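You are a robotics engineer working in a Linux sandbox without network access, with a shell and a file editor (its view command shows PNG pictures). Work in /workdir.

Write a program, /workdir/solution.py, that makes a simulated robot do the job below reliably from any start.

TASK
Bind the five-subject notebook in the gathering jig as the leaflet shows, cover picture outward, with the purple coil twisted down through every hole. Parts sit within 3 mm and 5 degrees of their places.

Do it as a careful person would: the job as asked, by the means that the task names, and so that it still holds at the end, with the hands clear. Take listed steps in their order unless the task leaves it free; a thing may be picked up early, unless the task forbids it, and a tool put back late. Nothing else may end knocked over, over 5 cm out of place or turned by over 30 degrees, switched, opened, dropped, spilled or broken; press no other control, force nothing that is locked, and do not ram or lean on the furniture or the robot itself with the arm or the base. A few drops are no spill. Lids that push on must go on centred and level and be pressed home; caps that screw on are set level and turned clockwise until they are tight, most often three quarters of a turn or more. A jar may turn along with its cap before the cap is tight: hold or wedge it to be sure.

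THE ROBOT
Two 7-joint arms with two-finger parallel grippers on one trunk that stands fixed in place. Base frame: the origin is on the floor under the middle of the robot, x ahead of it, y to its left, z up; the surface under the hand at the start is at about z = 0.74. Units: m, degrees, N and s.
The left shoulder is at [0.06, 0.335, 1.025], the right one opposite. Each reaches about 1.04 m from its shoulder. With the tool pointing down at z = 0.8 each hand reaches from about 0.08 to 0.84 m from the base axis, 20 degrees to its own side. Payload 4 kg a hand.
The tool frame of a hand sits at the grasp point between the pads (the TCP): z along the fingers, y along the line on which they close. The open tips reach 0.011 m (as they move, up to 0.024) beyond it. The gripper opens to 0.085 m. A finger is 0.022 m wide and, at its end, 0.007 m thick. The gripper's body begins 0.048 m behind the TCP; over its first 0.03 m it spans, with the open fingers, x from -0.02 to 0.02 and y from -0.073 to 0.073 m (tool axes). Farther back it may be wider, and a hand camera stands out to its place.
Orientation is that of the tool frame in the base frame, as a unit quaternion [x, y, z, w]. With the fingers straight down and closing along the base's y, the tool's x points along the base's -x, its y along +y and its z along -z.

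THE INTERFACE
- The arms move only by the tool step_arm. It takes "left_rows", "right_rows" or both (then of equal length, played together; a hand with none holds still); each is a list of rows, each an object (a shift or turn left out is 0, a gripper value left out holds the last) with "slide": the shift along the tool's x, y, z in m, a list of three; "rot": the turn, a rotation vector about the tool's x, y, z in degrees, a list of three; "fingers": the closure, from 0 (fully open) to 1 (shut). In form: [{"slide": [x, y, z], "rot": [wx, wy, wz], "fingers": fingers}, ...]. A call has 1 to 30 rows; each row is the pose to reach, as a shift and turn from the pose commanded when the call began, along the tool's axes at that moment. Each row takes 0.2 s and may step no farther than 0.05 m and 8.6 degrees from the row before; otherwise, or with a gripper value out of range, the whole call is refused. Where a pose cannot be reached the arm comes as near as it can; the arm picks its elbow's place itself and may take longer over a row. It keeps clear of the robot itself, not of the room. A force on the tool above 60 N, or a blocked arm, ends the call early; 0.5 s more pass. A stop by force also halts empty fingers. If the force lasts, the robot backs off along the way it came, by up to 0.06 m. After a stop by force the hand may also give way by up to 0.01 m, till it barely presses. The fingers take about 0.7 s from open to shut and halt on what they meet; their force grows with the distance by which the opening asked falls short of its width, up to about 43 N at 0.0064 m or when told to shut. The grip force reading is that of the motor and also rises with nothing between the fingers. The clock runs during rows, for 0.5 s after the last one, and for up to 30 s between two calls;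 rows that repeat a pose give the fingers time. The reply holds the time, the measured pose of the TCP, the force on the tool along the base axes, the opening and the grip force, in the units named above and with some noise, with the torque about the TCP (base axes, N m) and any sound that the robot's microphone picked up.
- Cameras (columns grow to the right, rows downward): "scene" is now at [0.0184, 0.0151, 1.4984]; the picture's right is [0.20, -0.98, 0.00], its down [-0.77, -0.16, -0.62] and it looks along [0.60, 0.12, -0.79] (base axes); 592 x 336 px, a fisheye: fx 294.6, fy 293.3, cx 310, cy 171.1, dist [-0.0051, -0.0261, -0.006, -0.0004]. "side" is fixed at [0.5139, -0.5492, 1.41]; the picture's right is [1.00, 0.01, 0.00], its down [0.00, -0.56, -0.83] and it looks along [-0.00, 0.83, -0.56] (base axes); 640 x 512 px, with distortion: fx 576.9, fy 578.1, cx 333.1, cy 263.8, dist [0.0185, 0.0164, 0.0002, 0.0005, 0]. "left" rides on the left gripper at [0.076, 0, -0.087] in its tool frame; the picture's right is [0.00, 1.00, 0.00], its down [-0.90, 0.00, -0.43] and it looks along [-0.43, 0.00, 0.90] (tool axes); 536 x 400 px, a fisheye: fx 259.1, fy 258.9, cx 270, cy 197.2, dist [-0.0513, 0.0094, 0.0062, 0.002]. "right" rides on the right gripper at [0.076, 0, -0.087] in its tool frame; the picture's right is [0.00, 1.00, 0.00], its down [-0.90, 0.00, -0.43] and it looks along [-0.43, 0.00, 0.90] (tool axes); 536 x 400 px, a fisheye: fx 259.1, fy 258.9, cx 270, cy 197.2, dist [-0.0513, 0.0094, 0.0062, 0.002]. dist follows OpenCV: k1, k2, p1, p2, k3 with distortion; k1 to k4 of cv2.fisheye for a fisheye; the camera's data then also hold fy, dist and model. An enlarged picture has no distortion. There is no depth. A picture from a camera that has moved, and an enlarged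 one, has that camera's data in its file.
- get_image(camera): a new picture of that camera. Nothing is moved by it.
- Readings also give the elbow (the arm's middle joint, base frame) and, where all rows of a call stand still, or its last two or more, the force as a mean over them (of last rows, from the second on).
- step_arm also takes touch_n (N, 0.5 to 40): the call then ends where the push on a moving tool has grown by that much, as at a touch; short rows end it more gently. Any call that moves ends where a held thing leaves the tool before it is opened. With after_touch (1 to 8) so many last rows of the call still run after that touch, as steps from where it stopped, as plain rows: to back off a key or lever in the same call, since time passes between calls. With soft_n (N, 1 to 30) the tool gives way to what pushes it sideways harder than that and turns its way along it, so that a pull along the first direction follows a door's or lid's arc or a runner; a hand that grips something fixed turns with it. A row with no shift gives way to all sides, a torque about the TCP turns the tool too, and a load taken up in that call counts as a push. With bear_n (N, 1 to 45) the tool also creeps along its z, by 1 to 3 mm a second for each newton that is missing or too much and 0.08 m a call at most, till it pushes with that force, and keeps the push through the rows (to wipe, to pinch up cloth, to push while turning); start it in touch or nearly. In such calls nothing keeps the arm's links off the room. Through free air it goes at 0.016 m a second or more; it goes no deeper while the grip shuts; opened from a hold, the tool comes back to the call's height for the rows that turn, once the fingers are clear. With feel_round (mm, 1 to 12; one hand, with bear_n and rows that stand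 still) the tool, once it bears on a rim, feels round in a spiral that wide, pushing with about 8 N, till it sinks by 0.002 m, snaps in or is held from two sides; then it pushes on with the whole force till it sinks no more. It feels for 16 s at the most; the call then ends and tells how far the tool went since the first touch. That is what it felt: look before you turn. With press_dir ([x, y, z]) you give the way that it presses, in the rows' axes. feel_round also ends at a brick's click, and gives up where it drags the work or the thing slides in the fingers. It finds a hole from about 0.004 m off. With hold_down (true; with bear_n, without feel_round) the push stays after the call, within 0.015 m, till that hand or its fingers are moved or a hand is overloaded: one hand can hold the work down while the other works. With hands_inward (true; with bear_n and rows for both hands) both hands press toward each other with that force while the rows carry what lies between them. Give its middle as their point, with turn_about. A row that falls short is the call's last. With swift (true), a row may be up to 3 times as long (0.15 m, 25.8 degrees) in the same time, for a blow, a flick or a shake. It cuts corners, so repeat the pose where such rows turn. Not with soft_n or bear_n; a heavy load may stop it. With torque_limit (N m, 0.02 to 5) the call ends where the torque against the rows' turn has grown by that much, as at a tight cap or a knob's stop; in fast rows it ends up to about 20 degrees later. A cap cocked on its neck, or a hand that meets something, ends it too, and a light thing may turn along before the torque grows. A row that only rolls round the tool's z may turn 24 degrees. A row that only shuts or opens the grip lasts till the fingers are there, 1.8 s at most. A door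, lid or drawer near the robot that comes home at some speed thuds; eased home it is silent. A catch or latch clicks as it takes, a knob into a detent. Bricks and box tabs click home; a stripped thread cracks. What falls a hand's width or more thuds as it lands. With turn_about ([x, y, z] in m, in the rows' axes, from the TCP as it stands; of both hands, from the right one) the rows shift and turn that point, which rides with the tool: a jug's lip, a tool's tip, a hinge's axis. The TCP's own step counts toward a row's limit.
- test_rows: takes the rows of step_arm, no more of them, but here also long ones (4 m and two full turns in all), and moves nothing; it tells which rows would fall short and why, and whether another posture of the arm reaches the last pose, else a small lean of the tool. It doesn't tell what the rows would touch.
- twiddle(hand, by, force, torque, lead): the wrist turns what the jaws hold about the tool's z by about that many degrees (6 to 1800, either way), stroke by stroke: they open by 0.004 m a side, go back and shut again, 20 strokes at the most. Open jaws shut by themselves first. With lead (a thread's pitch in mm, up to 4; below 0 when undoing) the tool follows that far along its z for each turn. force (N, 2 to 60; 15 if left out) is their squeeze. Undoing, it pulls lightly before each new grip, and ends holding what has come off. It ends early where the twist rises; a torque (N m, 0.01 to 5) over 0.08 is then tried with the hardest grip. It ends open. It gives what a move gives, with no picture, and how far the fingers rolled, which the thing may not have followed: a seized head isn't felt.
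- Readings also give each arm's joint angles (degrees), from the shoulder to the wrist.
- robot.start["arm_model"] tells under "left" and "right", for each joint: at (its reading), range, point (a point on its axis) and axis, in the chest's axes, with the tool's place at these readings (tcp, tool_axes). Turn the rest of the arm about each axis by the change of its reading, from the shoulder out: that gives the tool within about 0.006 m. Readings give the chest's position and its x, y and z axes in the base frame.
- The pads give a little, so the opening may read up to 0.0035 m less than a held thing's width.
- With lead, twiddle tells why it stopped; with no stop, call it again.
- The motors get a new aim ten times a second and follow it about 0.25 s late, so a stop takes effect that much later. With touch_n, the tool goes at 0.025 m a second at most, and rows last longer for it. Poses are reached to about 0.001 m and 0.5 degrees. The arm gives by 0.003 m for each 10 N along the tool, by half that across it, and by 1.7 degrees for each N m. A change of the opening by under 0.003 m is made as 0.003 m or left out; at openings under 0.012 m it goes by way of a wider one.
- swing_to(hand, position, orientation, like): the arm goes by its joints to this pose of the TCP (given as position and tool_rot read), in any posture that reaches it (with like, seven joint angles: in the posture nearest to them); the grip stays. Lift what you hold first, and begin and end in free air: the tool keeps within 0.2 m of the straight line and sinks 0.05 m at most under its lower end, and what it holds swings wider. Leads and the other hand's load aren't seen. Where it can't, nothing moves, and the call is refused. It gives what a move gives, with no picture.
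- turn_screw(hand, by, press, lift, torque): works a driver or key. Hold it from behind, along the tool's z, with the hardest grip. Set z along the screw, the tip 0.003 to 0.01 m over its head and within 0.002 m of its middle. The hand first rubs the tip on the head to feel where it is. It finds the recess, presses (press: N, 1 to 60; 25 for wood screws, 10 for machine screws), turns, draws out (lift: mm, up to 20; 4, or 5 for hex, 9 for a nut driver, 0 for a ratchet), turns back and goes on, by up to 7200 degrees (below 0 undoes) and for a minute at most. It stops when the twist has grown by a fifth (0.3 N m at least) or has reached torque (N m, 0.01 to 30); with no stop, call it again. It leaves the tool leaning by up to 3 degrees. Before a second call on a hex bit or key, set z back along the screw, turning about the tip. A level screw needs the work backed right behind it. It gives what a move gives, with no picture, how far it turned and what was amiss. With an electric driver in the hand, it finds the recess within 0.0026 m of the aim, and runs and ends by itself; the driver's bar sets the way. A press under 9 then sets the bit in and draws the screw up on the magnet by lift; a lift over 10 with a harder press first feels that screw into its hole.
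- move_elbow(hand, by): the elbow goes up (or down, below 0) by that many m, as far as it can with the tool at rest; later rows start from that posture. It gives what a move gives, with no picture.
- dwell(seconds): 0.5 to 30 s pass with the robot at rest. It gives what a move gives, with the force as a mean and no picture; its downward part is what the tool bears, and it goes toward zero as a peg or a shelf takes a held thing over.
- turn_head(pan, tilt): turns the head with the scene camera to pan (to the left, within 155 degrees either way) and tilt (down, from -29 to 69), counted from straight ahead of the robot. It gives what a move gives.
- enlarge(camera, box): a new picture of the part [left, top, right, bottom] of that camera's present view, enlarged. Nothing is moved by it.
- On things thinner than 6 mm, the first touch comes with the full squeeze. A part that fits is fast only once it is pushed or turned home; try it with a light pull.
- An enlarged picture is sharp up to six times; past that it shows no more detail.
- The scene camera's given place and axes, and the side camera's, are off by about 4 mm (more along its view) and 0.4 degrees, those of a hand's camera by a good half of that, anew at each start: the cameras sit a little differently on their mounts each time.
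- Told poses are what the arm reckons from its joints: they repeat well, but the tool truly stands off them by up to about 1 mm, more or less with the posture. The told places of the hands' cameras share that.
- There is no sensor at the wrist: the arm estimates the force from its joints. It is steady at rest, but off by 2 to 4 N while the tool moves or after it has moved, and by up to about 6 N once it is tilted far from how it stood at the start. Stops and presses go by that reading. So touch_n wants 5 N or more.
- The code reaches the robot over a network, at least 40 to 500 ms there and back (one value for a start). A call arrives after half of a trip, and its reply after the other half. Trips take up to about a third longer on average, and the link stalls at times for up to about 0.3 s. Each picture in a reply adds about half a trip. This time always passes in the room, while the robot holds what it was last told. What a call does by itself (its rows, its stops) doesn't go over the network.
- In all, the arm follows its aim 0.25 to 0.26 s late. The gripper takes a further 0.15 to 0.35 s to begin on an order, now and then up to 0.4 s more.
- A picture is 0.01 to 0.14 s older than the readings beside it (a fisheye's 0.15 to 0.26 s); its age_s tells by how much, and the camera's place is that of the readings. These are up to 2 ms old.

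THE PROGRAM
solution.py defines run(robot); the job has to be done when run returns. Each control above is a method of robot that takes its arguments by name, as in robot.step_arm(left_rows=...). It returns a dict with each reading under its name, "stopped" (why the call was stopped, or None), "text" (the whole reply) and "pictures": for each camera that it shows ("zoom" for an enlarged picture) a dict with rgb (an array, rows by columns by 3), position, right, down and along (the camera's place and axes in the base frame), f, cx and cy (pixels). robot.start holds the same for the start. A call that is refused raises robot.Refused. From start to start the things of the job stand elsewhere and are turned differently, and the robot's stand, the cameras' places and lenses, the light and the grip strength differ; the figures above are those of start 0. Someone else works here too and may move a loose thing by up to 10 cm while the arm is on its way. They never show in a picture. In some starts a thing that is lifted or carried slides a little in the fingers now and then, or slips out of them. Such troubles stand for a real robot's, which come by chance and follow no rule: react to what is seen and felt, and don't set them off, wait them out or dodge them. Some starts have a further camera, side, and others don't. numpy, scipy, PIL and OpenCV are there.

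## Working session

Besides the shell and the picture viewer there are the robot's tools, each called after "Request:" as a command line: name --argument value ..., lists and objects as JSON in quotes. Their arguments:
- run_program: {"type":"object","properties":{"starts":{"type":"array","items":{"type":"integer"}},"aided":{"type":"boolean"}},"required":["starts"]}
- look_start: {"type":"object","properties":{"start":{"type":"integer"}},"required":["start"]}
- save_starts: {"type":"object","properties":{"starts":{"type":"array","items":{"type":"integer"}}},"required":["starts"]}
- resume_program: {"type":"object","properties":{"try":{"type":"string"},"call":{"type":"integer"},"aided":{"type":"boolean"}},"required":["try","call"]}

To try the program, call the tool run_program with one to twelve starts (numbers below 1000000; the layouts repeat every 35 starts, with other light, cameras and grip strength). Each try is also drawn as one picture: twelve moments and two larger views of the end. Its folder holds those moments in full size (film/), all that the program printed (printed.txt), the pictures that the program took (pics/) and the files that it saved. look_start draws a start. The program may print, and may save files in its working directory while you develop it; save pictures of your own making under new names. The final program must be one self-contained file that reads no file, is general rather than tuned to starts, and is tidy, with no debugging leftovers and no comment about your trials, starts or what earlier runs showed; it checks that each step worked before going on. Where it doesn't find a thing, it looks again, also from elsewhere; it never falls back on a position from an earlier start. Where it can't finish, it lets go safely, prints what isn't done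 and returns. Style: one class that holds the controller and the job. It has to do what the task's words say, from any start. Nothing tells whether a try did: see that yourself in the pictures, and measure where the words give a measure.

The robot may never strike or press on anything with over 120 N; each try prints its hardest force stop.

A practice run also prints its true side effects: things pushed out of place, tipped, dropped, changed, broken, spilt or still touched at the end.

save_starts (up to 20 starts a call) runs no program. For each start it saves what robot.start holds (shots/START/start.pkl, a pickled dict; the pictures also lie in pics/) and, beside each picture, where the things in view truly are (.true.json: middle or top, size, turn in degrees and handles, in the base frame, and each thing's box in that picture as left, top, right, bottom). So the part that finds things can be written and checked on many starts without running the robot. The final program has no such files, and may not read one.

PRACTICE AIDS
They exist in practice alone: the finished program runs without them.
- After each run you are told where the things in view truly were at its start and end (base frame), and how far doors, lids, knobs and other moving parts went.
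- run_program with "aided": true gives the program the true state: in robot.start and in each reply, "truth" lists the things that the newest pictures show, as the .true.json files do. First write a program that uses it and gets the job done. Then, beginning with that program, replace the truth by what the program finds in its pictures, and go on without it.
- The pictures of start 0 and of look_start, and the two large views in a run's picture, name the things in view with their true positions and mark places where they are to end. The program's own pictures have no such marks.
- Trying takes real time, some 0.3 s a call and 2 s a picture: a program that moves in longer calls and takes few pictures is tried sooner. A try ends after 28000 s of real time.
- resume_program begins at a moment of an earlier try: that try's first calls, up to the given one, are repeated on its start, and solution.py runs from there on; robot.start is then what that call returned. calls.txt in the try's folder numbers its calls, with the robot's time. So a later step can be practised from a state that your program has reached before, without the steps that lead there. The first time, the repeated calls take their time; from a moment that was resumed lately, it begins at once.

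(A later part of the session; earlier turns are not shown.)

```bash
cd /workdir/src; cat 30_robot.py 40_survey.py
```

```text
# ---------------------------------------------------------------- the robot

TIP = 0.024                        # how far the shut fingers reach beyond the TCP
OPENING, WRIST, ARM_REACH = 0.085, 0.3095, 0.735
HAND_CAMERA = frame((0.076, 0, -0.087), (0, 1, 0), (-0.431, 0, 0.902))
MOUNT_GIVE = np.r_[[0.003] * 3, np.radians([0.3] * 3)]
PARKED = np.radians([0, -22, 0, 129, 0, 73, -90])
SHOT_GIVE = np.r_[[0.0003] * 3, np.radians([0.06] * 3)]


def hand_balls(opening):
    """Centres (tool axes) and radii of balls that cover a hand; the first four are the pads'."""
    w = 1000 * opening
    pairs = [(0, w / 2 + 5, 12, 12), (0, w / 2 + 6, -6, 12), (0, w / 2 + 18, -24 - 0.1 * w, 19),
             (0, 46 + 0.22 * w, -48 - 0.12 * w, 13), (0, 52 + 0.12 * w, -64 - 0.25 * w, 14),
             (0, 18, -66, 24), (0, 20, -88, 25), (58, 22, -151, 29)]
    singles = [(-42, 0, -102, 27), (80, 0, -99, 21), (52, 0, -116, 14), (0, 0, -118, 43),
               (0, 0, -160, 44), (0, 0, -205, 45), (0, 0, -255, 46)]
    return np.array([(x, side * y, z, r) for x, y, z, r in pairs for side in (1, -1)] + singles) / 1000


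def hand_screen(pose, opening):
    """The fingers and the palm, as a body that hides things from the hand's own camera."""
    half = opening / 2
    parts = [box(-0.037, 0.037, -0.04, 0.04, -0.1, -0.052)]
    for side in (1, -1):
        parts += [box(-0.012, 0.012, side * half, side * (half + 0.008), -0.014, TIP),
                  box(-0.014, 0.014, side * half, side * (half + 0.019), -0.02, 0.008),
                  box(-0.02, 0.02, side * half * 0.6, side * (half + 0.04), -0.07, -0.014)]
    return {"pose": pose, "solids": [planes_of(part) for part in parts]}


def block(place, x0, x1, y0, y1, z0, z1):
    """A box to keep clear of: the way into its axes, and its half sizes."""
    low, high = np.array([x0, y0, z0]), np.array([x1, y1, z1])
    return inv(place @ shift(*(low + high) / 2)), (high - low) / 2


def room_left(balls, blocks, others=()):
    """The least distance of some balls from blocks and from other balls."""
    least = np.inf
    if len(blocks):
        into, half = map(np.array, zip(*blocks))
        local = np.einsum("bij,nj->nbi", into[:, :3, :3], balls[:, :3]) + into[:, :3, 3]
        outside = np.linalg.norm((np.abs(local) - half).clip(0), axis=2)
        least = (outside - balls[:, 3:]).min()
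    if len(others):
        spans = np.linalg.norm(balls[:, None, :3] - others[:, :3], axis=2)
        least = min(least, (spans - balls[:, 3:] - others[:, 3]).min())
    return least


def coil_grasp(height, azimuth, tilt, camera_side=1):
    """The tool pose with the middle of the pads on an upright axis at that height, the hand
    standing off toward that azimuth and tilted that far; the camera is above or below it."""
    return (shift(z=height) @ turn(z=azimuth) @ turn(y=180 + tilt) @ turn(z=90 - 90 * camera_side)
            @ shift(z=-0.005))


class Setback(Exception):
    """A step that did not work."""


class Binder:
    """The controller of the two arms and their cameras, and the job that it does with them."""

    def __init__(self, robot):
        self.robot = robot
        self.reading = robot.start
        self.arms = {hand: self.arm_model(hand) for hand in HANDS}
        self.aim = {hand: self.tool(hand) for hand in HANDS}
        self.lens = dict(robot.start["pictures"])
        self.mount = {camera: np.eye(4) for camera in HANDS + ("scene",)}
        self.jig = None            # as the arm that is named sees it
        self.jigs = {}
        self.racks = {}
        self.waiting = {}          # the rack and the slot of each sheet that is still to take
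        self.colours = {}
        self.drawn = dict.fromkeys(HANDS, 0)
        self.gathered = []
        self.coil = None           # its pose while it stands on the peg
        self.spine = None          # the bound coil's axis for the left arm
        self.seen = None           # the same for the right arm and its camera
        self.phase = 0             # how far the coil's tip has gone round
        self.lean = np.eye(4)      # how the coil stands off its track
        self.azimuth = 0           # the side from which the left hand holds it
        self.stroke = (0, 0)       # the azimuths between which that hand may turn it
        self.drifts = {}           # how far each part of a stroke is wont to pull the coil off
        self.steadying = False     # whether the right hand holds it while the left one goes back

    # ------------------------------------------------------------ kinematics

    def arm_model(self, hand):
        model = self.reading["arm_model"][hand]
        chest = shift(*self.reading["chest position"])
        axes = np.array(model["axis"])
        return {"zero": np.radians(model["at"]), "range": np.radians(model["range"]),
                "points": moved(chest, model["point"]),
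                "axes": axes / np.linalg.norm(axes, axis=1, keepdims=True),
                "tool": chest @ frame(model["tcp"], model["tool_axes"][0], model["tool_axes"][2])}

    def tool(self, hand):
        pose = shift(*self.reading[hand + "_position"])
        pose[:3, :3] = Rotation.from_quat(self.reading[hand + "_tool_rot"]).as_matrix()
        return pose

    def joints(self, hand):
        return np.radians(self.reading[hand + "_joint angles"])

    def opening(self, hand):
        return self.reading[hand + "_gripper_width"]

    def chain(self, hand, joints):
        """The tool's pose and the joints' points and axes in a posture."""
        arm = self.arms[hand]
        spin, offset, points, axes = np.eye(3), np.zeros(3), [], []
        for point, axis, angle in zip(arm["points"], arm["axes"], joints - arm["zero"]):
            points.append(spin @ point + offset)
            axes.append(spin @ axis)
            spin = spin @ cv2.Rodrigues(axis * angle)[0]
            offset = points[-1] - spin @ point
        pose = shift(*offset)
        pose[:3, :3] = spin
        return pose @ arm["tool"], np.array(points), np.array(axes)

    def solve(self, hand, joints, goal, rounds=2):
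        """The posture in which the arm gets to a near pose: it moves its joints the least."""
        for _ in range(rounds):
            pose, points, axes = self.chain(hand, joints)
            error = np.r_[goal[:3, 3] - pose[:3, 3], untwist(goal @ inv(pose))[3:]]
            rates = np.c_[np.cross(axes, pose[:3, 3] - points), axes]
            joints = joints + rates @ np.linalg.solve(rates.T @ rates + 1e-4 * np.eye(6), error)
        return joints

    def postures(self, hand, goal):
        """Postures with the elbow up that reach a pose, the elbow swung in or out."""
        arm = self.arms[hand]
        wrist = moved(goal, (0, 0, -WRIST)) - arm["points"][1]
        heading = np.arctan2(wrist[1], wrist[0]) * np.sign(arm["axes"][0, 2])
        found = []
        for swivel in (0, 25, -25, 50, -50):
            joints = np.radians([0, 35, swivel, 65, 0, 70, 0]) + heading * np.eye(7)[0]
            across = (inv(self.chain(hand, joints)[0]) @ goal)[:3, 0]
            joints[6] = np.arctan2(across[1], across[0]) * (arm["axes"][6] @ arm["tool"][:3, 2])
            for pose in between(self.chain(hand, joints)[0], [goal], 0.06, 15):
                joints = self.solve(hand, joints, pose)
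            joints = (self.solve(hand, joints, goal, 4) + np.pi) % (2 * np.pi) - np.pi
            if apart(self.chain(hand, joints)[0], goal)[0] < 0.001:
                found.append(joints)
        return found

    def balls(self, hand, joints, opening):
        """Balls that cover an arm in a posture: those of its hand, then wrist, elbow and links."""
        pose, points, _ = self.chain(hand, joints)
        balls = hand_balls(opening)
        balls[:, :3] = moved(pose, balls[:, :3])
        return np.r_[balls, np.c_[np.linspace(points[5], points[3], 6), [0.055] + [0.05] * 4 + [0.062]],
                     np.c_[np.linspace(points[3], points[1], 7)[1:5], [0.055] * 4]]

    def play(self, hand, joints, goals):
        """The postures through which rows would take an arm, as far as it can follow them."""
        low, high = self.arms[hand]["range"].T
        postures = []
        for pose in between(self.chain(hand, joints)[0], goals, 0.03, 10):
            joints = self.solve(hand, joints, pose)
            if (joints < low + 0.04).any() or (joints > high - 0.04).any() or joints[3] < 0.25:
                return None
            postures.append(joints)
        return postures

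    # ------------------------------------------------------------ keeping clear

    def obstacles(self):
        jig, pocket = self.jig, self.jig @ POCKET
        found = {"table": [block(np.eye(4), -1, 2, -2, 2, 0, TABLE)],
                 "trunk": [block(np.eye(4), -0.2, 0.14, -0.16, 0.16, 0, 1.6)],
                 "wall": [block(jig, -2, 2, 0.345, 1, -1, 2)],
                 "leaflet": [block(jig @ shift(0.18) @ turn(y=22), 0, 0.3, -0.45, 0.35, 0, 0.3)],
                 "jig": [block(jig, -0.055, 0.055, -0.087, 0.087, 0, 0.025),
                         block(pocket, -0.024, 0, -0.057, 0.031, 0, FRONT_WALL),
                         block(pocket, 0, 0.006, -0.057, 0.031, 0, 0.104)],
                 "stack": [block(pocket, -STACK, 0, -WIDTH / 2, WIDTH / 2, 0, HEIGHT)],
                 "racks": [block(rack, -0.125, 0.125, -0.06, 0.06, 0, 0.06)
                           for rack in self.racks.values()]}
        for name, (side, slot) in self.waiting.items():
            found[name] = [block(self.racks[side] @ slot_place(slot),
                                 -0.003, 0, -WIDTH / 2, WIDTH / 2, 0, HEIGHT)]
        if self.coil is not None:
            found["coil"] = [block(self.coil, -0.016, 0.016, -0.016, 0.016, 0, COIL_LENGTH + 0.002)]
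        return found

    def room(self, hand, postures, opening, skip=(), alone=False):
        """How near an arm comes in these postures to things and to the other arm, which counts as
        parked if it is to work alone. Things named in skip are what the fingers work on; only the
        rest of the arm must keep off them."""
        other = HANDS[hand == "left"]
        others = self.balls(other, PARKED if alone else self.joints(other), self.opening(other))
        far, near = [], []
        for name, blocks in self.obstacles().items():
            (near if name in skip else far).extend(blocks)
        least = np.inf
        for joints in postures:
            balls = self.balls(hand, joints, opening)
            least = min(least, room_left(balls, far, others), room_left(balls[6:], near))
        return least

    def plan(self, hand, goals, opening, skip=(), margin=0.005, reach=ARM_REACH - 0.006):
        """A posture from which an arm can go through these poses with room to spare, or None."""
        wrists = [moved(goal, (0, 0, -WRIST)) - self.arms[hand]["points"][1] for goal in goals]
        if np.linalg.norm(wrists, axis=1).max() > reach:
            return None
        for joints in self.postures(hand, goals[0]):
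            postures = abs(joints[4]) < 1.4 and self.play(hand, joints, goals)
            if postures and self.room(hand, postures, opening, skip, alone=True) > margin:
                return joints
        return None

    # ------------------------------------------------------------ moving

    def follow(self, hand, poses, opening=None, **options):
        """Plays poses as rows and tells whether they all ran."""
        while poses:
            start, rows = self.aim[hand], []
            for pose in poses[:30]:
                gap = untwist(inv(start) @ pose)
                if rows and np.linalg.norm(gap[3:]) > 2.9:
                    break
                rows.append({"slide": gap[:3].tolist(), "rot": np.degrees(gap[3:]).tolist()})
                if opening is not None:
                    rows[-1]["fingers"] = float(np.clip(1 - opening / OPENING, 0, 1))
            self.reading = self.robot.step_arm(**{hand + "_rows": rows}, **options)
            self.aim[hand], poses = poses[len(rows) - 1], poses[len(rows):]
            distance, angle = apart(self.aim[hand], self.tool(hand))
            if self.reading["stopped"] or distance > 0.008 or angle > 4:
                self.aim[hand] = self.tool(hand)
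                return False
        return True

    def move(self, hand, *goals, step=0.03, opening=None, **options):
        """Goes straight from goal to goal and comes to rest."""
        poses = between(self.aim[hand], goals, step, min(7, 250 * step))
        return self.follow(hand, poses + poses[-1:], opening, **options)

    def grip(self, hand, opening):
        self.follow(hand, [self.aim[hand]], opening)

    def swing(self, hand, joints, splits=2):
        """Goes to a posture by the joints, in parts if need be, and tells whether it got there."""
        goal = self.chain(hand, joints)[0]
        try:
            self.reading = self.robot.swing_to(
                hand=hand, position=goal[:3, 3].tolist(), like=np.degrees(joints).tolist(),
                orientation=Rotation.from_matrix(goal[:3, :3]).as_quat().tolist())
        except self.robot.Refused:
            print('REFUSED swing',hand,np.degrees(self.joints(hand)).round(),np.degrees(joints).round()) #dev
            return splits > 0 and all(self.swing(hand, stop, splits - 1)
                                      for stop in ((self.joints(hand) + joints) / 2, joints))
        self.aim[hand] = self.tool(hand) if self.reading["stopped"] else goal
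        return not self.reading["stopped"]

    def travel(self, hand, joints):
        """Swings an arm to a posture, by a detour where things stand between."""
        start, opening = self.joints(hand), self.opening(hand)
        up, aside = np.radians(-15) * np.eye(7)[1], np.radians(20) * np.eye(7)[0]
        middle = (start + joints) / 2
        folded = np.r_[PARKED[:6], middle[6]]
        routes = [[], [middle + up], [start + up, joints + up], [middle + up + aside],
                  [middle + up - aside], [folded], [start + up, folded, joints + up]]
        most = 0.7 * self.room(hand, [start, joints], opening)
        for wanted, route in itertools.product((0.025, 0.01), routes):
            stops = [start] + route + [joints]
            way = np.concatenate([np.linspace(a, b, 20) for a, b in zip(stops, stops[1:])])
            if self.room(hand, way, opening) >= min(wanted, most):
                if not all(self.swing(hand, stop) for stop in stops[1:]):
                    raise Setback("the %s arm was stopped on its way" % hand)
                return
        raise Setback("the %s arm has no free way" % hand)

    def park(self, hand):
        if np.abs(self.joints(hand) - PARKED).max() > 0.2:
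            self.travel(hand, PARKED)

    # ------------------------------------------------------------ looking

    def shot(self, camera, picture):
        eye = frame(picture["position"], picture["right"], picture["along"]) @ self.mount[camera]
        arms = [self.balls(hand, self.joints(hand), self.opening(hand))
                for hand in HANDS if hand != camera]
        screens = [hand_screen(self.tool(hand), self.opening(hand))
                   for hand in HANDS if hand == camera]
        return dict(picture, camera=camera, eye=eye, tones=tones(picture["rgb"]), give=SHOT_GIVE,
                    arms=np.concatenate(arms), screens=screens)

    def look(self, camera):
        self.lens[camera] = self.robot.get_image(camera=camera)["pictures"][camera]
        return self.shot(camera, self.lens[camera])

    def zoom(self, camera, points):
        """An enlarged picture that just holds these points."""
        lens = self.lens[camera]
        if camera in HANDS:
            eye = self.tool(camera) @ HAND_CAMERA
        else:
            eye = frame(lens["position"], lens["right"], lens["along"])
        where = pixels(lens, moved(inv(eye @ self.mount[camera]), points))
        size = np.array(lens["rgb"].shape[1::-1])
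        half = np.clip(np.ptp(where, axis=0).max() / 2 + 5, size[0] / 13, size[1] / 2)
        middle = np.clip((where.min(0) + where.max(0)) / 2, half, size - half)
        reply = self.robot.enlarge(camera=camera,
                                   box=[int(v) for v in np.r_[middle - half, middle + half]])
        return self.shot(camera, reply["pictures"]["zoom"])

    def look_from(self, hand, views, margin=0.02):
        """Takes an open hand to the first of these poses that it can reach, and gives its number."""
        for number, view in enumerate(views):
            joints = self.plan(hand, [view], OPENING, margin=margin)
            if joints is not None:
                self.travel(hand, joints)
                self.grip(hand, OPENING)
                return number
        raise Setback("the %s camera has no place to look from" % hand)

    @staticmethod
    def viewpoint(target, distance, heading, dip, roll=0):
        """The tool pose whose camera looks at target from that far, toward that heading and that
        many degrees off straight down; with no roll the fingers lie beyond the target."""
        eye = shift(*target) @ turn(z=heading) @ turn(y=180 - dip) @ turn(z=90 + roll)
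        return eye @ shift(z=-distance) @ inv(HAND_CAMERA)

    # ------------------------------------------------------------ finding things

    def survey(self):
        """Finds the jig, the racks and the sheets, and tunes the cameras on the jig."""
        for hand in HANDS:
            if not self.swing(hand, PARKED):
                raise Setback("the %s arm was stopped on its way" % hand)
        for pan, tilt in ((17, 50), (5, 45), (30, 55)):
            self.reading = self.robot.turn_head(pan=pan, tilt=tilt)
            self.look("scene")
            shot = self.zoom("scene", box(0.4, 0.8, -0.15, 0.52, TABLE, 0.9))
            score, pose = search(shot, JIG, (0.6, 0.19), 0.18, (-4, 0, 4))
            if score > 0.45:
                break
        else:
            raise Setback("the jig was not found")
        jig = body(JIG, pose, (6, 6, 0, 0, 0, 2))
        fit([shot], [jig], (5, 3, 2, 1.2))
        self.jig = jig["pose"]
        for side, y in zip(HANDS, (0.2, -0.21)):
            self.search_rack(side, SLOTS[side], moved(self.jig, (0, y, 0)))
        self.name_sheets()
        for hand in HANDS:
            self.tune(hand)
        self.jig = self.jigs["left"]
        shot = dict(self.zoom("scene", moved(self.jig, JIG["points"])), give=SHOT_GIVE / 10)
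        rough = body(JIG, jig["pose"], (4, 4, 0, 0, 0, 1))
        fit([shot], [rough], (3, 2, 1.2))
        told = shot["eye"]
        shot.update(eye=shift(*(self.jig - rough["pose"])[:3, 3]) @ told, give=np.full(6, 0.004))
        fit([shot], [body(JIG, self.jig)], (2, 1.2, 0.8, 0.6))
        self.mount["scene"] = inv(told) @ shot["eye"]
        print('scene',mm(self.mount['scene'])) #dev

    def tune(self, hand):
        """Looks at the jig from four sides to learn where it is and how the hand's camera sits."""
        middle = moved(self.jig, (0, 0, 0.06))
        views = [self.viewpoint(middle, 0.33, heading, 30, roll)
                 for heading in (0, 45, -45, 90, -90) for roll in (0, 60, -60, 120, -120, 180)]
        used, shots = [], []
        for _ in range(4):
            views.sort(key=lambda view: sum(1 / (1 + apart(view, old)[1])
                                            + 1 / (1 + 400 * apart(view, old)[0]) for old in used))
            number = self.look_from(hand, views, 0.035)
            used.append(views[number])
            del views[:number + 1]
            shots.append(self.zoom(hand, moved(self.jig, JIG["points"])))
        self.park(hand)
        jig = body(JIG, self.jig, (8, 8, 1, 0.1, 0.1, 2))
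        screens = [self.rack_body(side) for side in HANDS]
        fit(shots, [jig], (12, 8, 5, 3), screens)
        jig = body(JIG, jig["pose"], (4, 4, 1, 0.1, 0.1, 1))
        mounts = fit(shots, [jig], (3, 2, 2, 1.2, 1.2, 0.8, 0.6), screens, {hand: MOUNT_GIVE})
        print('tune',hand,len(shots),mm(jig['pose']),mm(mounts[hand]),round(jig['support'],2)); self.log.append(dict(tune=shots,jig=jig['pose'])) #dev
        if jig["support"] < 0.35:
            raise Setback("the %s camera did not see the jig well" % hand)
        self.mount[hand], self.jigs[hand] = mounts[hand], jig["pose"]

    def rack_body(self, side, give=(0, 0, 0, 0, 0, 0), without=None):
        slots = [slot for name, (rack, slot) in self.waiting.items()
                 if rack == side and name != without]
        return body(rack_shape(slots), self.racks[side], give)

    def place_rack(self, side, pose):
        """Notes where a rack stands; the coil goes with the left one."""
        if side == "left" and self.coil is not None:
            self.coil = pose @ inv(self.racks[side]) @ self.coil
        self.racks[side] = pose

    def search_rack(self, side, slots, middle):
        """Looks for a rack with sheets in these slots all round a place."""
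        form = rack_shape(slots)
        for span in (0.13, 0.2):
            shot = self.zoom("scene", middle + box(-0.25, 0.25, -0.25, 0.25, 0, 0.1))
            score, pose = search(shot, form, middle, span, range(-54, 55, 3), self.jig[:3, 3])
            print('search',side,round(score,2),mm(pose)) #dev
            if score > 0.45:
                rack = body(form, pose, (6, 6, 0, 0, 0, 3))
                fit([shot], [rack], (5, 3, 2, 1.2), [body(JIG, self.jig)])
                return self.place_rack(side, rack["pose"])
            for hand in HANDS:
                self.park(hand)
        raise Setback("the %s rack was not found" % side)

    def name_sheets(self):
        """Tells the sheets apart by their colours."""
        shot = self.zoom("scene", np.concatenate([moved(rack, box(-0.1, 0.1, -0.05, 0.05, 0, 0.17))
                                                  for rack in self.racks.values()]))
        places = [(side, slot) for side in HANDS for slot in SLOTS[side]]
        colours = [colour_of(shot, self.racks[side] @ slot_place(slot)) for side, slot in places]
        if any(colour is None for colour in colours):
            raise Setback("an arm hides a sheet")
        gaps = np.array([COLOURS[name] for name in ORDER])[:, None] - (colours - np.mean(colours, 0))
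        for row, column in zip(*linear_sum_assignment(np.linalg.norm(gaps, axis=2))):
            if np.linalg.norm(gaps[row, column]) > 0.35:
                raise Setback("the %s sheet was not found" % ORDER[row])
            self.waiting[ORDER[row]], self.colours[ORDER[row]] = places[column], colours[column]
        self.coil = self.racks["left"] @ PEG

    def looks_like(self, name, shot, pose, rivals):
        """Whether the scene camera sees that sheet's colour there rather than a rival's, as far
        as it can tell."""
        colour = colour_of(shot, pose)
        if colour is None:
            return True
        gaps = {other: np.linalg.norm((colour - self.colours[other]) * (0.3, 1, 1)) for other in rivals}
        return gaps[name] < min(0.45, min(gaps.values()) + 0.1)

    def find_sheet(self, name, hand=None):
        """The pose of a sheet in its rack, from the scene camera and that of a hand near it."""
        side, slot = self.waiting[name]
        for _ in range(3):
            around = moved(self.racks[side], box(-0.13, 0.13, -0.07, 0.07, 0, 0.17))
            shots = [dict(self.zoom("scene", around), give=SHOT_GIVE * (5, 5, 5, 1, 1, 1))]
            if hand:
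                shots.append(self.look(hand))
            rack = self.rack_body(side, (6, 6, 0, 0, 0, 3))
            fit(shots, [rack], (8, 5, 3, 2, 1.2), [body(JIG, self.jig)])
            sheet = body(SHEETS[name], rack["pose"] @ slot_place(slot), (0.5, 3, 0.3, 0.2, 1, 1))
            rest = dict(self.rack_body(side, without=name), pose=rack["pose"])
            rest["solids"].append(lip(slot))
            fit(shots, [sheet], (3, 2, 1.2, 0.8), [rest, body(JIG, self.jig)])
            print(' find',name,hand,'rack',mm(inv(self.racks[side])@rack['pose'])[[0,1,5]],'%.2f'%rack['support'],'sheet',mm(inv(rack["pose"] @ slot_place(slot))@sheet['pose']),'%.2f'%sheet['support'],self.looks_like(name, shots[0], sheet["pose"], self.waiting)); self.note(shots,[rest,sheet]) #dev
            if (rack["support"] > 0.4 and sheet["support"] > 0.35
                    and self.looks_like(name, shots[0], sheet["pose"], self.waiting)):
                self.place_rack(side, rack["pose"])
                return sheet["pose"]
            slots = [other for rack, other in self.waiting.values() if rack == side]
            self.search_rack(side, slots, self.racks[side][:3, 3])
        raise Setback("the %s sheet is not in its rack" % name)
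```

```bash
cd /workdir/src; cat 50_gather.py 55_coil.py
```

```text
    # ------------------------------------------------------------ gathering the sheets

    @staticmethod
    def way_out(place, tilt):
        """The poses that a sheet would have in the hand: twice above the rack, then where it is
        gripped, and on its way up. Tilting it forward spares the arm some reach."""
        gripped = place @ turn(y=-min(tilt / 5, 6))
        above = [gripped @ shift(x, 0, HEIGHT + z) @ turn(y=-tilt * share) @ shift(z=-HEIGHT)
                 for x, z, share in ((-0.02, 0.09, 0.5), (0, 0.03, 0.25))]
        return above + [gripped, gripped @ shift(z=0.018) @ turn(y=-tilt / 8),
                        gripped @ shift(0.001, 0, 0.06) @ turn(y=-tilt / 4),
                        place @ shift(-0.02, 0, 0.185) @ turn(y=-tilt)]

    def way_in(self, name, hand, tilt, lean):
        """The poses of a sheet from high above the pocket down the face of the stack, then those of
        the hand's retreat. While the pocket has play, it is set down with its top held forward,
        which leaves room for the rear finger; the last ones are let go with it above the stack."""
        face = -sum(THICKNESS[other] for other in self.gathered) - 0.0007
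        play = POCKET_DEPTH + face - THICKNESS[name]
        most = max((tilt - 10) / 4, 6.5 * (play > 0.007))
        low = 0.0015 if play > 0.007 else 0.015 + 0.011 * abs(np.sin(np.radians(lean)))

        def tilt_at(z):
            return min(most, 0.75 * np.degrees(np.arctan2(play, FRONT_WALL - 0.008 - z)))

        last = min(6.5, tilt_at(low))
        return [self.jigs[hand] @ POCKET @ shift(x, 0.002, z) @ turn(y=-angle) for x, z, angle in (
            (-0.04, 0.175, tilt), (face - 0.003, 0.085, most + 3), (face, 0.066, most),
            (face, 0.04, tilt_at(0.04)), (face, low, last),
            (face - 0.025 * np.radians(last), low + 0.025, last), (-0.01, 0.13, tilt))]

    def plan_sheet(self, name, place):
        """Chooses the hand, its posture, its grasp and the tilt with which a sheet is carried, and
        the lean of that grasp in the sheet's plane; None where it is out of reach."""
        leans = (0, 5, 10, 15, 22, 30, 45, 60, -15, -30, -45, -60)
        options = sorted(itertools.product(HANDS, leans, (1, -1), (15, 30, 45)),
                         key=lambda option: abs(option[1]) + option[3])
        for reach, (hand, lean, camera_side, tilt) in itertools.product((0.715, 0.729), options):
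            grasp = (shift(-THICKNESS[name] / 2, 0, HEIGHT - 0.012) @ turn(x=-lean)
                     @ frame((0, 0, TIP), (0, camera_side, 0), (0, 0, -1)))
            if lean * camera_side < 20:
                poses = self.way_out(place, tilt) + self.way_in(name, hand, tilt, lean)
                joints = self.plan(hand, [pose @ grasp for pose in poses], 0.042, (name, "stack"),
                                   reach=reach)
                if joints is not None:
                    print('plan',name,hand,lean,camera_side,tilt,np.degrees(joints).round()) #dev
                    return hand, joints, grasp, tilt, lean
        return None

    def grip_sheet(self, name, place, hand, joints, grasp, tilt):
        """Grips a sheet by its top edge, looking at it twice on the way down. Returns where it
        stood, or None where it has to be tried anew."""
        self.park(HANDS[hand == "left"])
        self.travel(hand, joints)
        self.grip(hand, 0.042)
        above = self.aim[hand]
        for step, options in ((1, {}), (2, {"step": 0.005, "touch_n": 8})):
            earlier, place = place, self.find_sheet(name, hand)
            distance, angle = apart(earlier, place)
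            if distance > 0.008 or angle > 5 or not self.move(
                    hand, self.way_out(place, tilt)[step] @ grasp, **options):
                break
        else:
            self.grip(hand, 0)
            show(self,hand,'shut') #dev
            if 0.001 < self.opening(hand) < 0.004:
                return place
            self.grip(hand, 0.042)
        print("MISSED",name); show(self,hand,"missed") #dev
        self.move(hand, above)
        return None

    def draw_rack(self, side):
        """Draws a rack a little nearer by the foremost of its sheets."""
        name = min((name for name in self.waiting if self.waiting[name][0] == side),
                   key=self.waiting.get)
        place = self.find_sheet(name)
        plan = self.plan_sheet(name, place)
        if plan is None or self.drawn[side] > 0.035:
            raise Setback("the %s rack is out of reach" % side)
        hand, joints, grasp, tilt, _ = plan
        place = self.grip_sheet(name, place, hand, joints, grasp, tilt)
        if place is not None:
            pull = shift(*(-0.012 * self.racks[side][:3, 0]))
            tipped = place @ turn(y=-6) @ grasp
            self.move(hand, tipped, pull @ tipped, step=0.003, touch_n=12)
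            self.drawn[side] += 0.012
            self.place_rack(side, pull @ self.racks[side])
            self.move(hand, pull @ place @ turn(y=-3) @ grasp, step=0.005)
            self.grip(hand, 0.042)
            self.move(hand, *[pull @ pose @ grasp for pose in self.way_out(place, tilt)[1::-1]])
            self.park(hand)

    def take_sheet(self, name):
        """Lifts a sheet out of its rack and carries it over the jig. Returns the hand, the grasp,
        the tilt and the lean, or None where it has to be tried anew."""
        place = self.find_sheet(name)
        plan = self.plan_sheet(name, place)
        if plan is None:
            return self.draw_rack(self.waiting[name][0])
        hand, joints, grasp, tilt, lean = plan
        place = self.grip_sheet(name, place, hand, joints, grasp, tilt)
        if place is None:
            return None
        poses = [pose @ grasp for pose in
                 self.way_out(place, tilt)[2:] + self.way_in(name, hand, tilt, lean)[:2]]
        rows = (between(poses[0], poses[1:2], 0.006, 7) + between(poses[1], poses[2:3], 0.015, 7)
                + between(poses[2], poses[3:], 0.03, 7) + poses[-1:])
        if self.follow(hand, rows) and self.opening(hand) > 0.001:
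            return hand, grasp, tilt, lean
        print("LOST",name); show(self,hand,"lost"); print(self.reading['text'][:300]); self.truth(); self.note([self.zoom('scene',box(.4,.8,-.15,.52,.74,.9)),self.look(hand)],[]) #dev
        self.grip(hand, 0.042)
        self.move(hand, shift(z=max(0, 1.0 - self.aim[hand][2, 3])) @ self.aim[hand])
        return None

    def see_held(self, name, hand, grasp):
        """Measures how a sheet hangs in the fingers, and gives the tool's pose in its axes."""
        form = joined((SHEETS[name], inv(grasp)))
        sheet = body(form, self.tool(hand), (3, 0.3, 3, 1, 4, 1))
        shot = self.zoom("scene", moved(sheet["pose"], form["points"]))
        fit([shot], [sheet], (12, 8, 5, 3, 2, 1.2, 0.8), [body(JIG, self.jig)])
        print(' held',mm(inv(self.tool(hand))@sheet['pose']),'%.2f'%sheet['support']); self.note([shot],[sheet]) #dev
        if sheet["support"] < 0.35:
            return grasp
        return grasp @ inv(sheet["pose"]) @ self.tool(hand)

    def put_sheet(self, name, hand, grasp, tilt, lean):
        """Lets a sheet down into the pocket, in front of the others."""
        above, over, mouth, inside, down, off, away = self.way_in(name, hand, tilt, lean)
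        for _ in range(3):
            grasp = self.see_held(name, hand, grasp)
            self.move(hand, over @ grasp, step=0.01)
            self.move(hand, mouth @ grasp, inside @ grasp, down @ grasp, step=0.005, touch_n=8)
            show(self,hand,'in %.1f'%(1000*apart(self.aim[hand], down @ grasp)[0])) #dev
            if apart(self.aim[hand], down @ grasp)[0] < 0.004:
                break
            self.move(hand, self.aim[hand] @ inv(grasp) @ shift(z=0.02) @ grasp, over @ grasp, step=0.01)
        else:
            raise Setback("the %s sheet does not go into the pocket" % name)
        self.grip(hand, 0.013)
        self.move(hand, off @ grasp, step=0.01)
        self.move(hand, away @ grasp)
        del self.waiting[name]
        self.gathered.append(name)
        for _ in range(3):
            if self.see_stack()[4] > -np.radians(5):
                return
            before, near = [shift(x) @ down @ shift(z=-0.012) @ grasp for x in (-0.055, -0.002)]
            self.move(hand, shift(z=0.07) @ before, before, opening=0)
            self.move(hand, near, step=0.005, touch_n=8)
            self.move(hand, before, shift(z=0.07) @ before, away @ grasp)
        raise Setback("the %s sheet does not lie against the others" % name)

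    def see_stack(self):
        """How far the front sheet is off its place in the pocket, as the scene camera sees it."""
        name = self.gathered[-1]
        place = self.jig @ POCKET @ shift(-sum(THICKNESS[other] for other in self.gathered[:-1]))
        for hand in HANDS + (None,):
            shot = self.zoom("scene", moved(place, box(-0.04, 0, -0.06, 0.08, 0, 0.17)))
            guesses = [body(SHEETS[name], place @ shift(y=y) @ turn(y=-tilt), (1, 5, 1, 1, 3, 1))
                       for y in (0.002, 0.008, 0.014, 0.02) for tilt in (-3, 2, 8, 14)]
            sheet = next((sheet for sheet in best_fit([shot], guesses, [body(JIG, self.jig)])
                          if self.looks_like(name, shot, sheet["pose"], self.gathered)), None)
            if sheet: print(' stack',mm(inv(place)@sheet['pose']),'%.2f'%sheet['support'],(colour_of(shot,sheet['pose'])-self.colours[name]).round(2)) #dev
            self.note([shot],[sheet] if sheet else []); self.truth() #dev
            if sheet and sheet["support"] > 0.5:
                return untwist(inv(place) @ sheet["pose"])
            if hand:
                self.park(hand)
        raise Setback("the %s sheet is not seen in the pocket" % name)

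    def gather(self):
        for name in ORDER:
            for _ in range(8):
                plan = self.take_sheet(name)
                if plan:
                    break
            else:
                raise Setback("the %s sheet could not be taken" % name)
            self.put_sheet(name, *plan)

    def plan_tamp(self):
        """A posture above the stack's left edge, and the tool's pose with the shut fingertips on
        that edge, in the axes of the pocket."""
        for lean, camera_side in itertools.product((25, 35, 18), (1, -1)):
            tool = (shift(-STACK / 2, WIDTH / 2, 0.05) @ turn(x=-lean)
                    @ frame((0, 0.011, TIP), (0, camera_side, 0), (0, 0, -1)))
            poses = [self.jig @ POCKET @ shift(*offset) @ tool for offset in (
                (0, 0.04, 0.11), (0, 0.028, 0), (0.005, 0, 0), (-0.005, 0, 0))]
            joints = self.plan("left", poses, 0, ("stack", "jig"), 0.002)
            if joints is not None:
                print('tamp',lean,camera_side) #dev
                return joints, tool
        raise Setback("there is no room to square the stack")

    def square_stack(self):
        """Pushes the sheets over to the fence with the fingertips, which lines up the holes. The
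        first push feels for the fence; the others stop just short, as squeezed sheets spring out."""
        self.park("right")
        joints, tool = self.plan_tamp()
        pocket, home = self.jig @ POCKET, None
        for _ in range(4):
            self.travel("left", joints)
            self.grip("left", 0)
            above = self.aim["left"]
            for x in (0, 0.005, -0.005):
                beside = pocket @ shift(x, 0.028) @ tool
                self.move("left", beside, step=0.02, touch_n=8)
                self.move("left", pocket @ shift(x, 0.003) @ tool, step=0.004, touch_n=8)
                if home is None:
                    self.move("left", pocket @ shift(x, -0.002) @ tool, step=0.0005, touch_n=5)
                    home = (inv(pocket) @ self.tool("left") - tool)[1, 3] + 0.0003
                    self.move("left", pocket @ shift(x, 0.003) @ tool, step=0.0005)
                else:
                    self.move("left", pocket @ shift(x, home) @ tool, step=0.0005, touch_n=5)
                    print('tamp at',round(1000*home,2),round(1000*(inv(pocket) @ self.tool("left") - tool)[1, 3],2)) #dev
                self.move("left", beside, step=0.01)
                self.truth() #dev
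            self.move("left", above, step=0.02)
            if self.see_edge() < 0.0016:
                return
            print('AGAIN tamp') #dev
            home -= 0.0002
        raise Setback("the stack could not be squared")

    def see_edge(self):
        """How far the sheet that is most out of line stands off the fence."""
        edge = self.jig @ POCKET @ shift(-STACK / 2, WIDTH / 2)
        self.look_from("left", [self.viewpoint(moved(edge, (0, 0, 0.1)), 0.25, 0, dip, roll)
                                for dip in (30, 40) for roll in (0, 60, -60, 180)])
        shot = self.zoom("left", moved(edge, box(0, 0, -0.01, 0.03, 0.05, HEIGHT)))
        offsets = np.arange(-0.003, 0.027, 0.0002)
        grid = np.array([[(0, y, z) for y in offsets] for z in np.linspace(0.065, 0.135, 30)])
        tone = sampled(shot["tones"], pixels(shot, moved(inv(shot["eye"]) @ edge, grid)))
        change = np.median(np.linalg.norm(tone[:, 2:] - tone[:, :-2], axis=2), axis=0)
        peaks = (change[1:-1] > 0.07) & (change[1:-1] >= np.maximum(change[:-2], change[2:]))
        print('edge',(1000*offsets[2:-2][peaks]).round(1),change[1:-1][peaks].round(2),round(np.median(change),3)); self.note([shot],[]) #dev
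        return offsets[2:-2][peaks].max() if peaks.any() else np.inf

    # ------------------------------------------------------------ bringing the coil

    def find_coil(self, hand=None):
        """Measures how the coil stands on its peg, with the scene camera and that of a hand."""
        for _ in range(3):
            foot = self.racks["left"] @ PEG
            shots = [dict(self.zoom("scene", moved(foot, box(-0.03, 0.03, -0.03, 0.03, 0, 0.18))),
                          give=SHOT_GIVE * (5, 5, 5, 1, 1, 1))]
            if hand:
                shots.append(self.look(hand))
            guesses = [body(COIL, foot @ shift(0, y / 1000) @ turn(x, lean), (2, 2, 0.5, 2, 2, 15))
                       for x, y, lean in itertools.product((-2, 0, 2), (-3, 3), (-4, -2, 0, 2))]
            coil = best_fit(shots, guesses)[0]
            print(' coil',hand,mm(inv(foot)@coil['pose']),np.round(sorted(g['support'] for g in guesses)[::-3],2)); self.note(shots,[coil]); self.log.append(dict(coil=shots,foot=foot,pose=coil['pose'])) #dev
            if coil["support"] > 0.4:
                self.coil = coil["pose"]
                return
            self.search_rack("left", (), self.racks["left"][:3, 3])
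        raise Setback("the coil is not on its peg")

    def coil_way(self, azimuth, tilt):
        """The left tool's poses from before the coil, with it up off the peg, to above the spine."""
        grasp = coil_grasp(COIL_LENGTH - 0.028, azimuth, tilt)
        places = [self.coil, self.coil @ shift(z=0.1)] + [
            self.spine @ shift(*offset) @ track(0) for offset in ((-0.01, 0.05, 0.025), (0, 0, 0.012))]
        return [self.coil @ grasp @ shift(z=-0.08)] + [place @ grasp for place in places]

    def take_coil(self):
        """Lifts the coil off its peg and holds it above the spine; tells whether that worked."""
        self.find_coil()
        for tilt, azimuth in itertools.product((30, 40, 20), (-190, -130, -160, -220)):
            way = self.coil_way(azimuth, tilt)
            down = [self.spine @ track(phase) @ coil_grasp(COIL_LENGTH - 0.028, azimuth, tilt)
                    for phase in np.linspace(0, -250 - azimuth, 5)]
            joints = self.plan("left", way + down, 0.05, ("coil", "stack"))
            if joints is not None and joints[3] < np.radians(130):
                break
        else:
            raise Setback("the coil is out of reach")
        print('take coil',tilt,azimuth,np.degrees(joints).round()) #dev
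        self.travel("left", joints)
        self.grip("left", 0.055)
        before, earlier = self.aim["left"], self.coil
        self.find_coil("left")
        if apart(earlier, self.coil)[0] > 0.01:
            return False
        _, gripped, lifted, beside, above = self.coil_way(azimuth, tilt)
        if self.move("left", gripped, step=0.008, touch_n=8):
            self.grip("left", COIL_GRIP)
            show(self,'left','coil') #dev
            if (self.opening("left") > COIL_GRIP + 0.001 and self.move("left", lifted, step=0.01)
                    and self.move("left", beside, above, step=0.02)):
                self.coil, self.azimuth, self.phase, self.lean = None, azimuth, 0, shift(z=0.012)
                return True
        print('LOST coil',self.reading['stopped']); show(self,'left'); self.truth(); self.note([self.zoom('scene',box(.4,.8,-.15,.52,.74,.9)),self.look('left')],[]) #dev
        self.grip("left", 0.055)
        self.move("left", self.aim["left"] @ shift(z=-0.06))
        return False

    def hold_pose(self):
        """The right tool's pose with its fingers round the coil, just above the stack."""
        return self.seen @ coil_grasp(0.172, -125, 82, -1) @ shift(z=-0.003)

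    def anchor(self, shot, form):
        """Fixes the spine for the right camera by something that it sees beside it."""
        thing = body(form, self.seen, (2, 2, 2, 0.4, 0.4, 0.4))
        fit([shot], [thing], (4, 3, 2, 1.2, 0.8, 0.6), [self.stack_body(), self.jig_body()])
        print('anchor',mm(inv(self.seen)@thing['pose']),'%.2f'%thing['support']); self.note([shot],[thing]) #dev
        if thing["support"] > 0.5:
            self.seen = thing["pose"]

    def stack_body(self):
        return body(sheet_shape(STACK - 0.0025), self.seen @ inv(SPINE))

    def jig_body(self):
        return body(JIG, self.seen @ inv(POCKET @ SPINE))

    def start_coil(self):
        """Sets the coil on the spine with its tip just behind the top hole, and the right hand
        round it."""
        self.spine, self.seen = (self.jigs[hand] @ POCKET @ SPINE for hand in HANDS)
        ready = shift(0, -0.03, 0.06) @ self.hold_pose() @ shift(z=-0.12)
        way = [self.hold_pose() @ shift(z=-0.05), self.hold_pose()] + self.stop_way()
        postures = [joints for joints in self.postures("right", ready) if self.play("right", joints, way)]
        if not postures:
            raise Setback("the right hand cannot reach the spine")
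        self.park("left")
        self.travel("right", min(postures, key=lambda joints: abs(joints[6]) + 0.3 * abs(joints[2])))
        print('right',self.reading['right_joint angles']) #dev
        self.move("right", way[0], opening=0.055)
        self.anchor(self.look("right"), joined((SHEETS["cover"], COVER_PLACE)))
        if not any(self.take_coil() for _ in range(5)):
            raise Setback("the coil could not be taken")
        self.gauge(wide=True)
        lifted = self.lean @ track(self.phase)
        self.phase = (self.phase + 180) % 360 - 180
        self.lean = lifted @ inv(track(self.phase))
        self.sweep(min(0, self.phase), shift(z=0.012))
        self.move("right", self.hold_pose(), step=0.015)
        self.steadying = True
        self.anchor(self.look("right"), joined((SHEETS["cover"], COVER_PLACE)))
        self.move("right", self.hold_pose(), opening=0.036)
        self.gauge(wide=True)
        self.sweep(0, shift(z=0.005))
        self.sweep(0, np.eye(4))
        self.stroke = (-130, -250)
```

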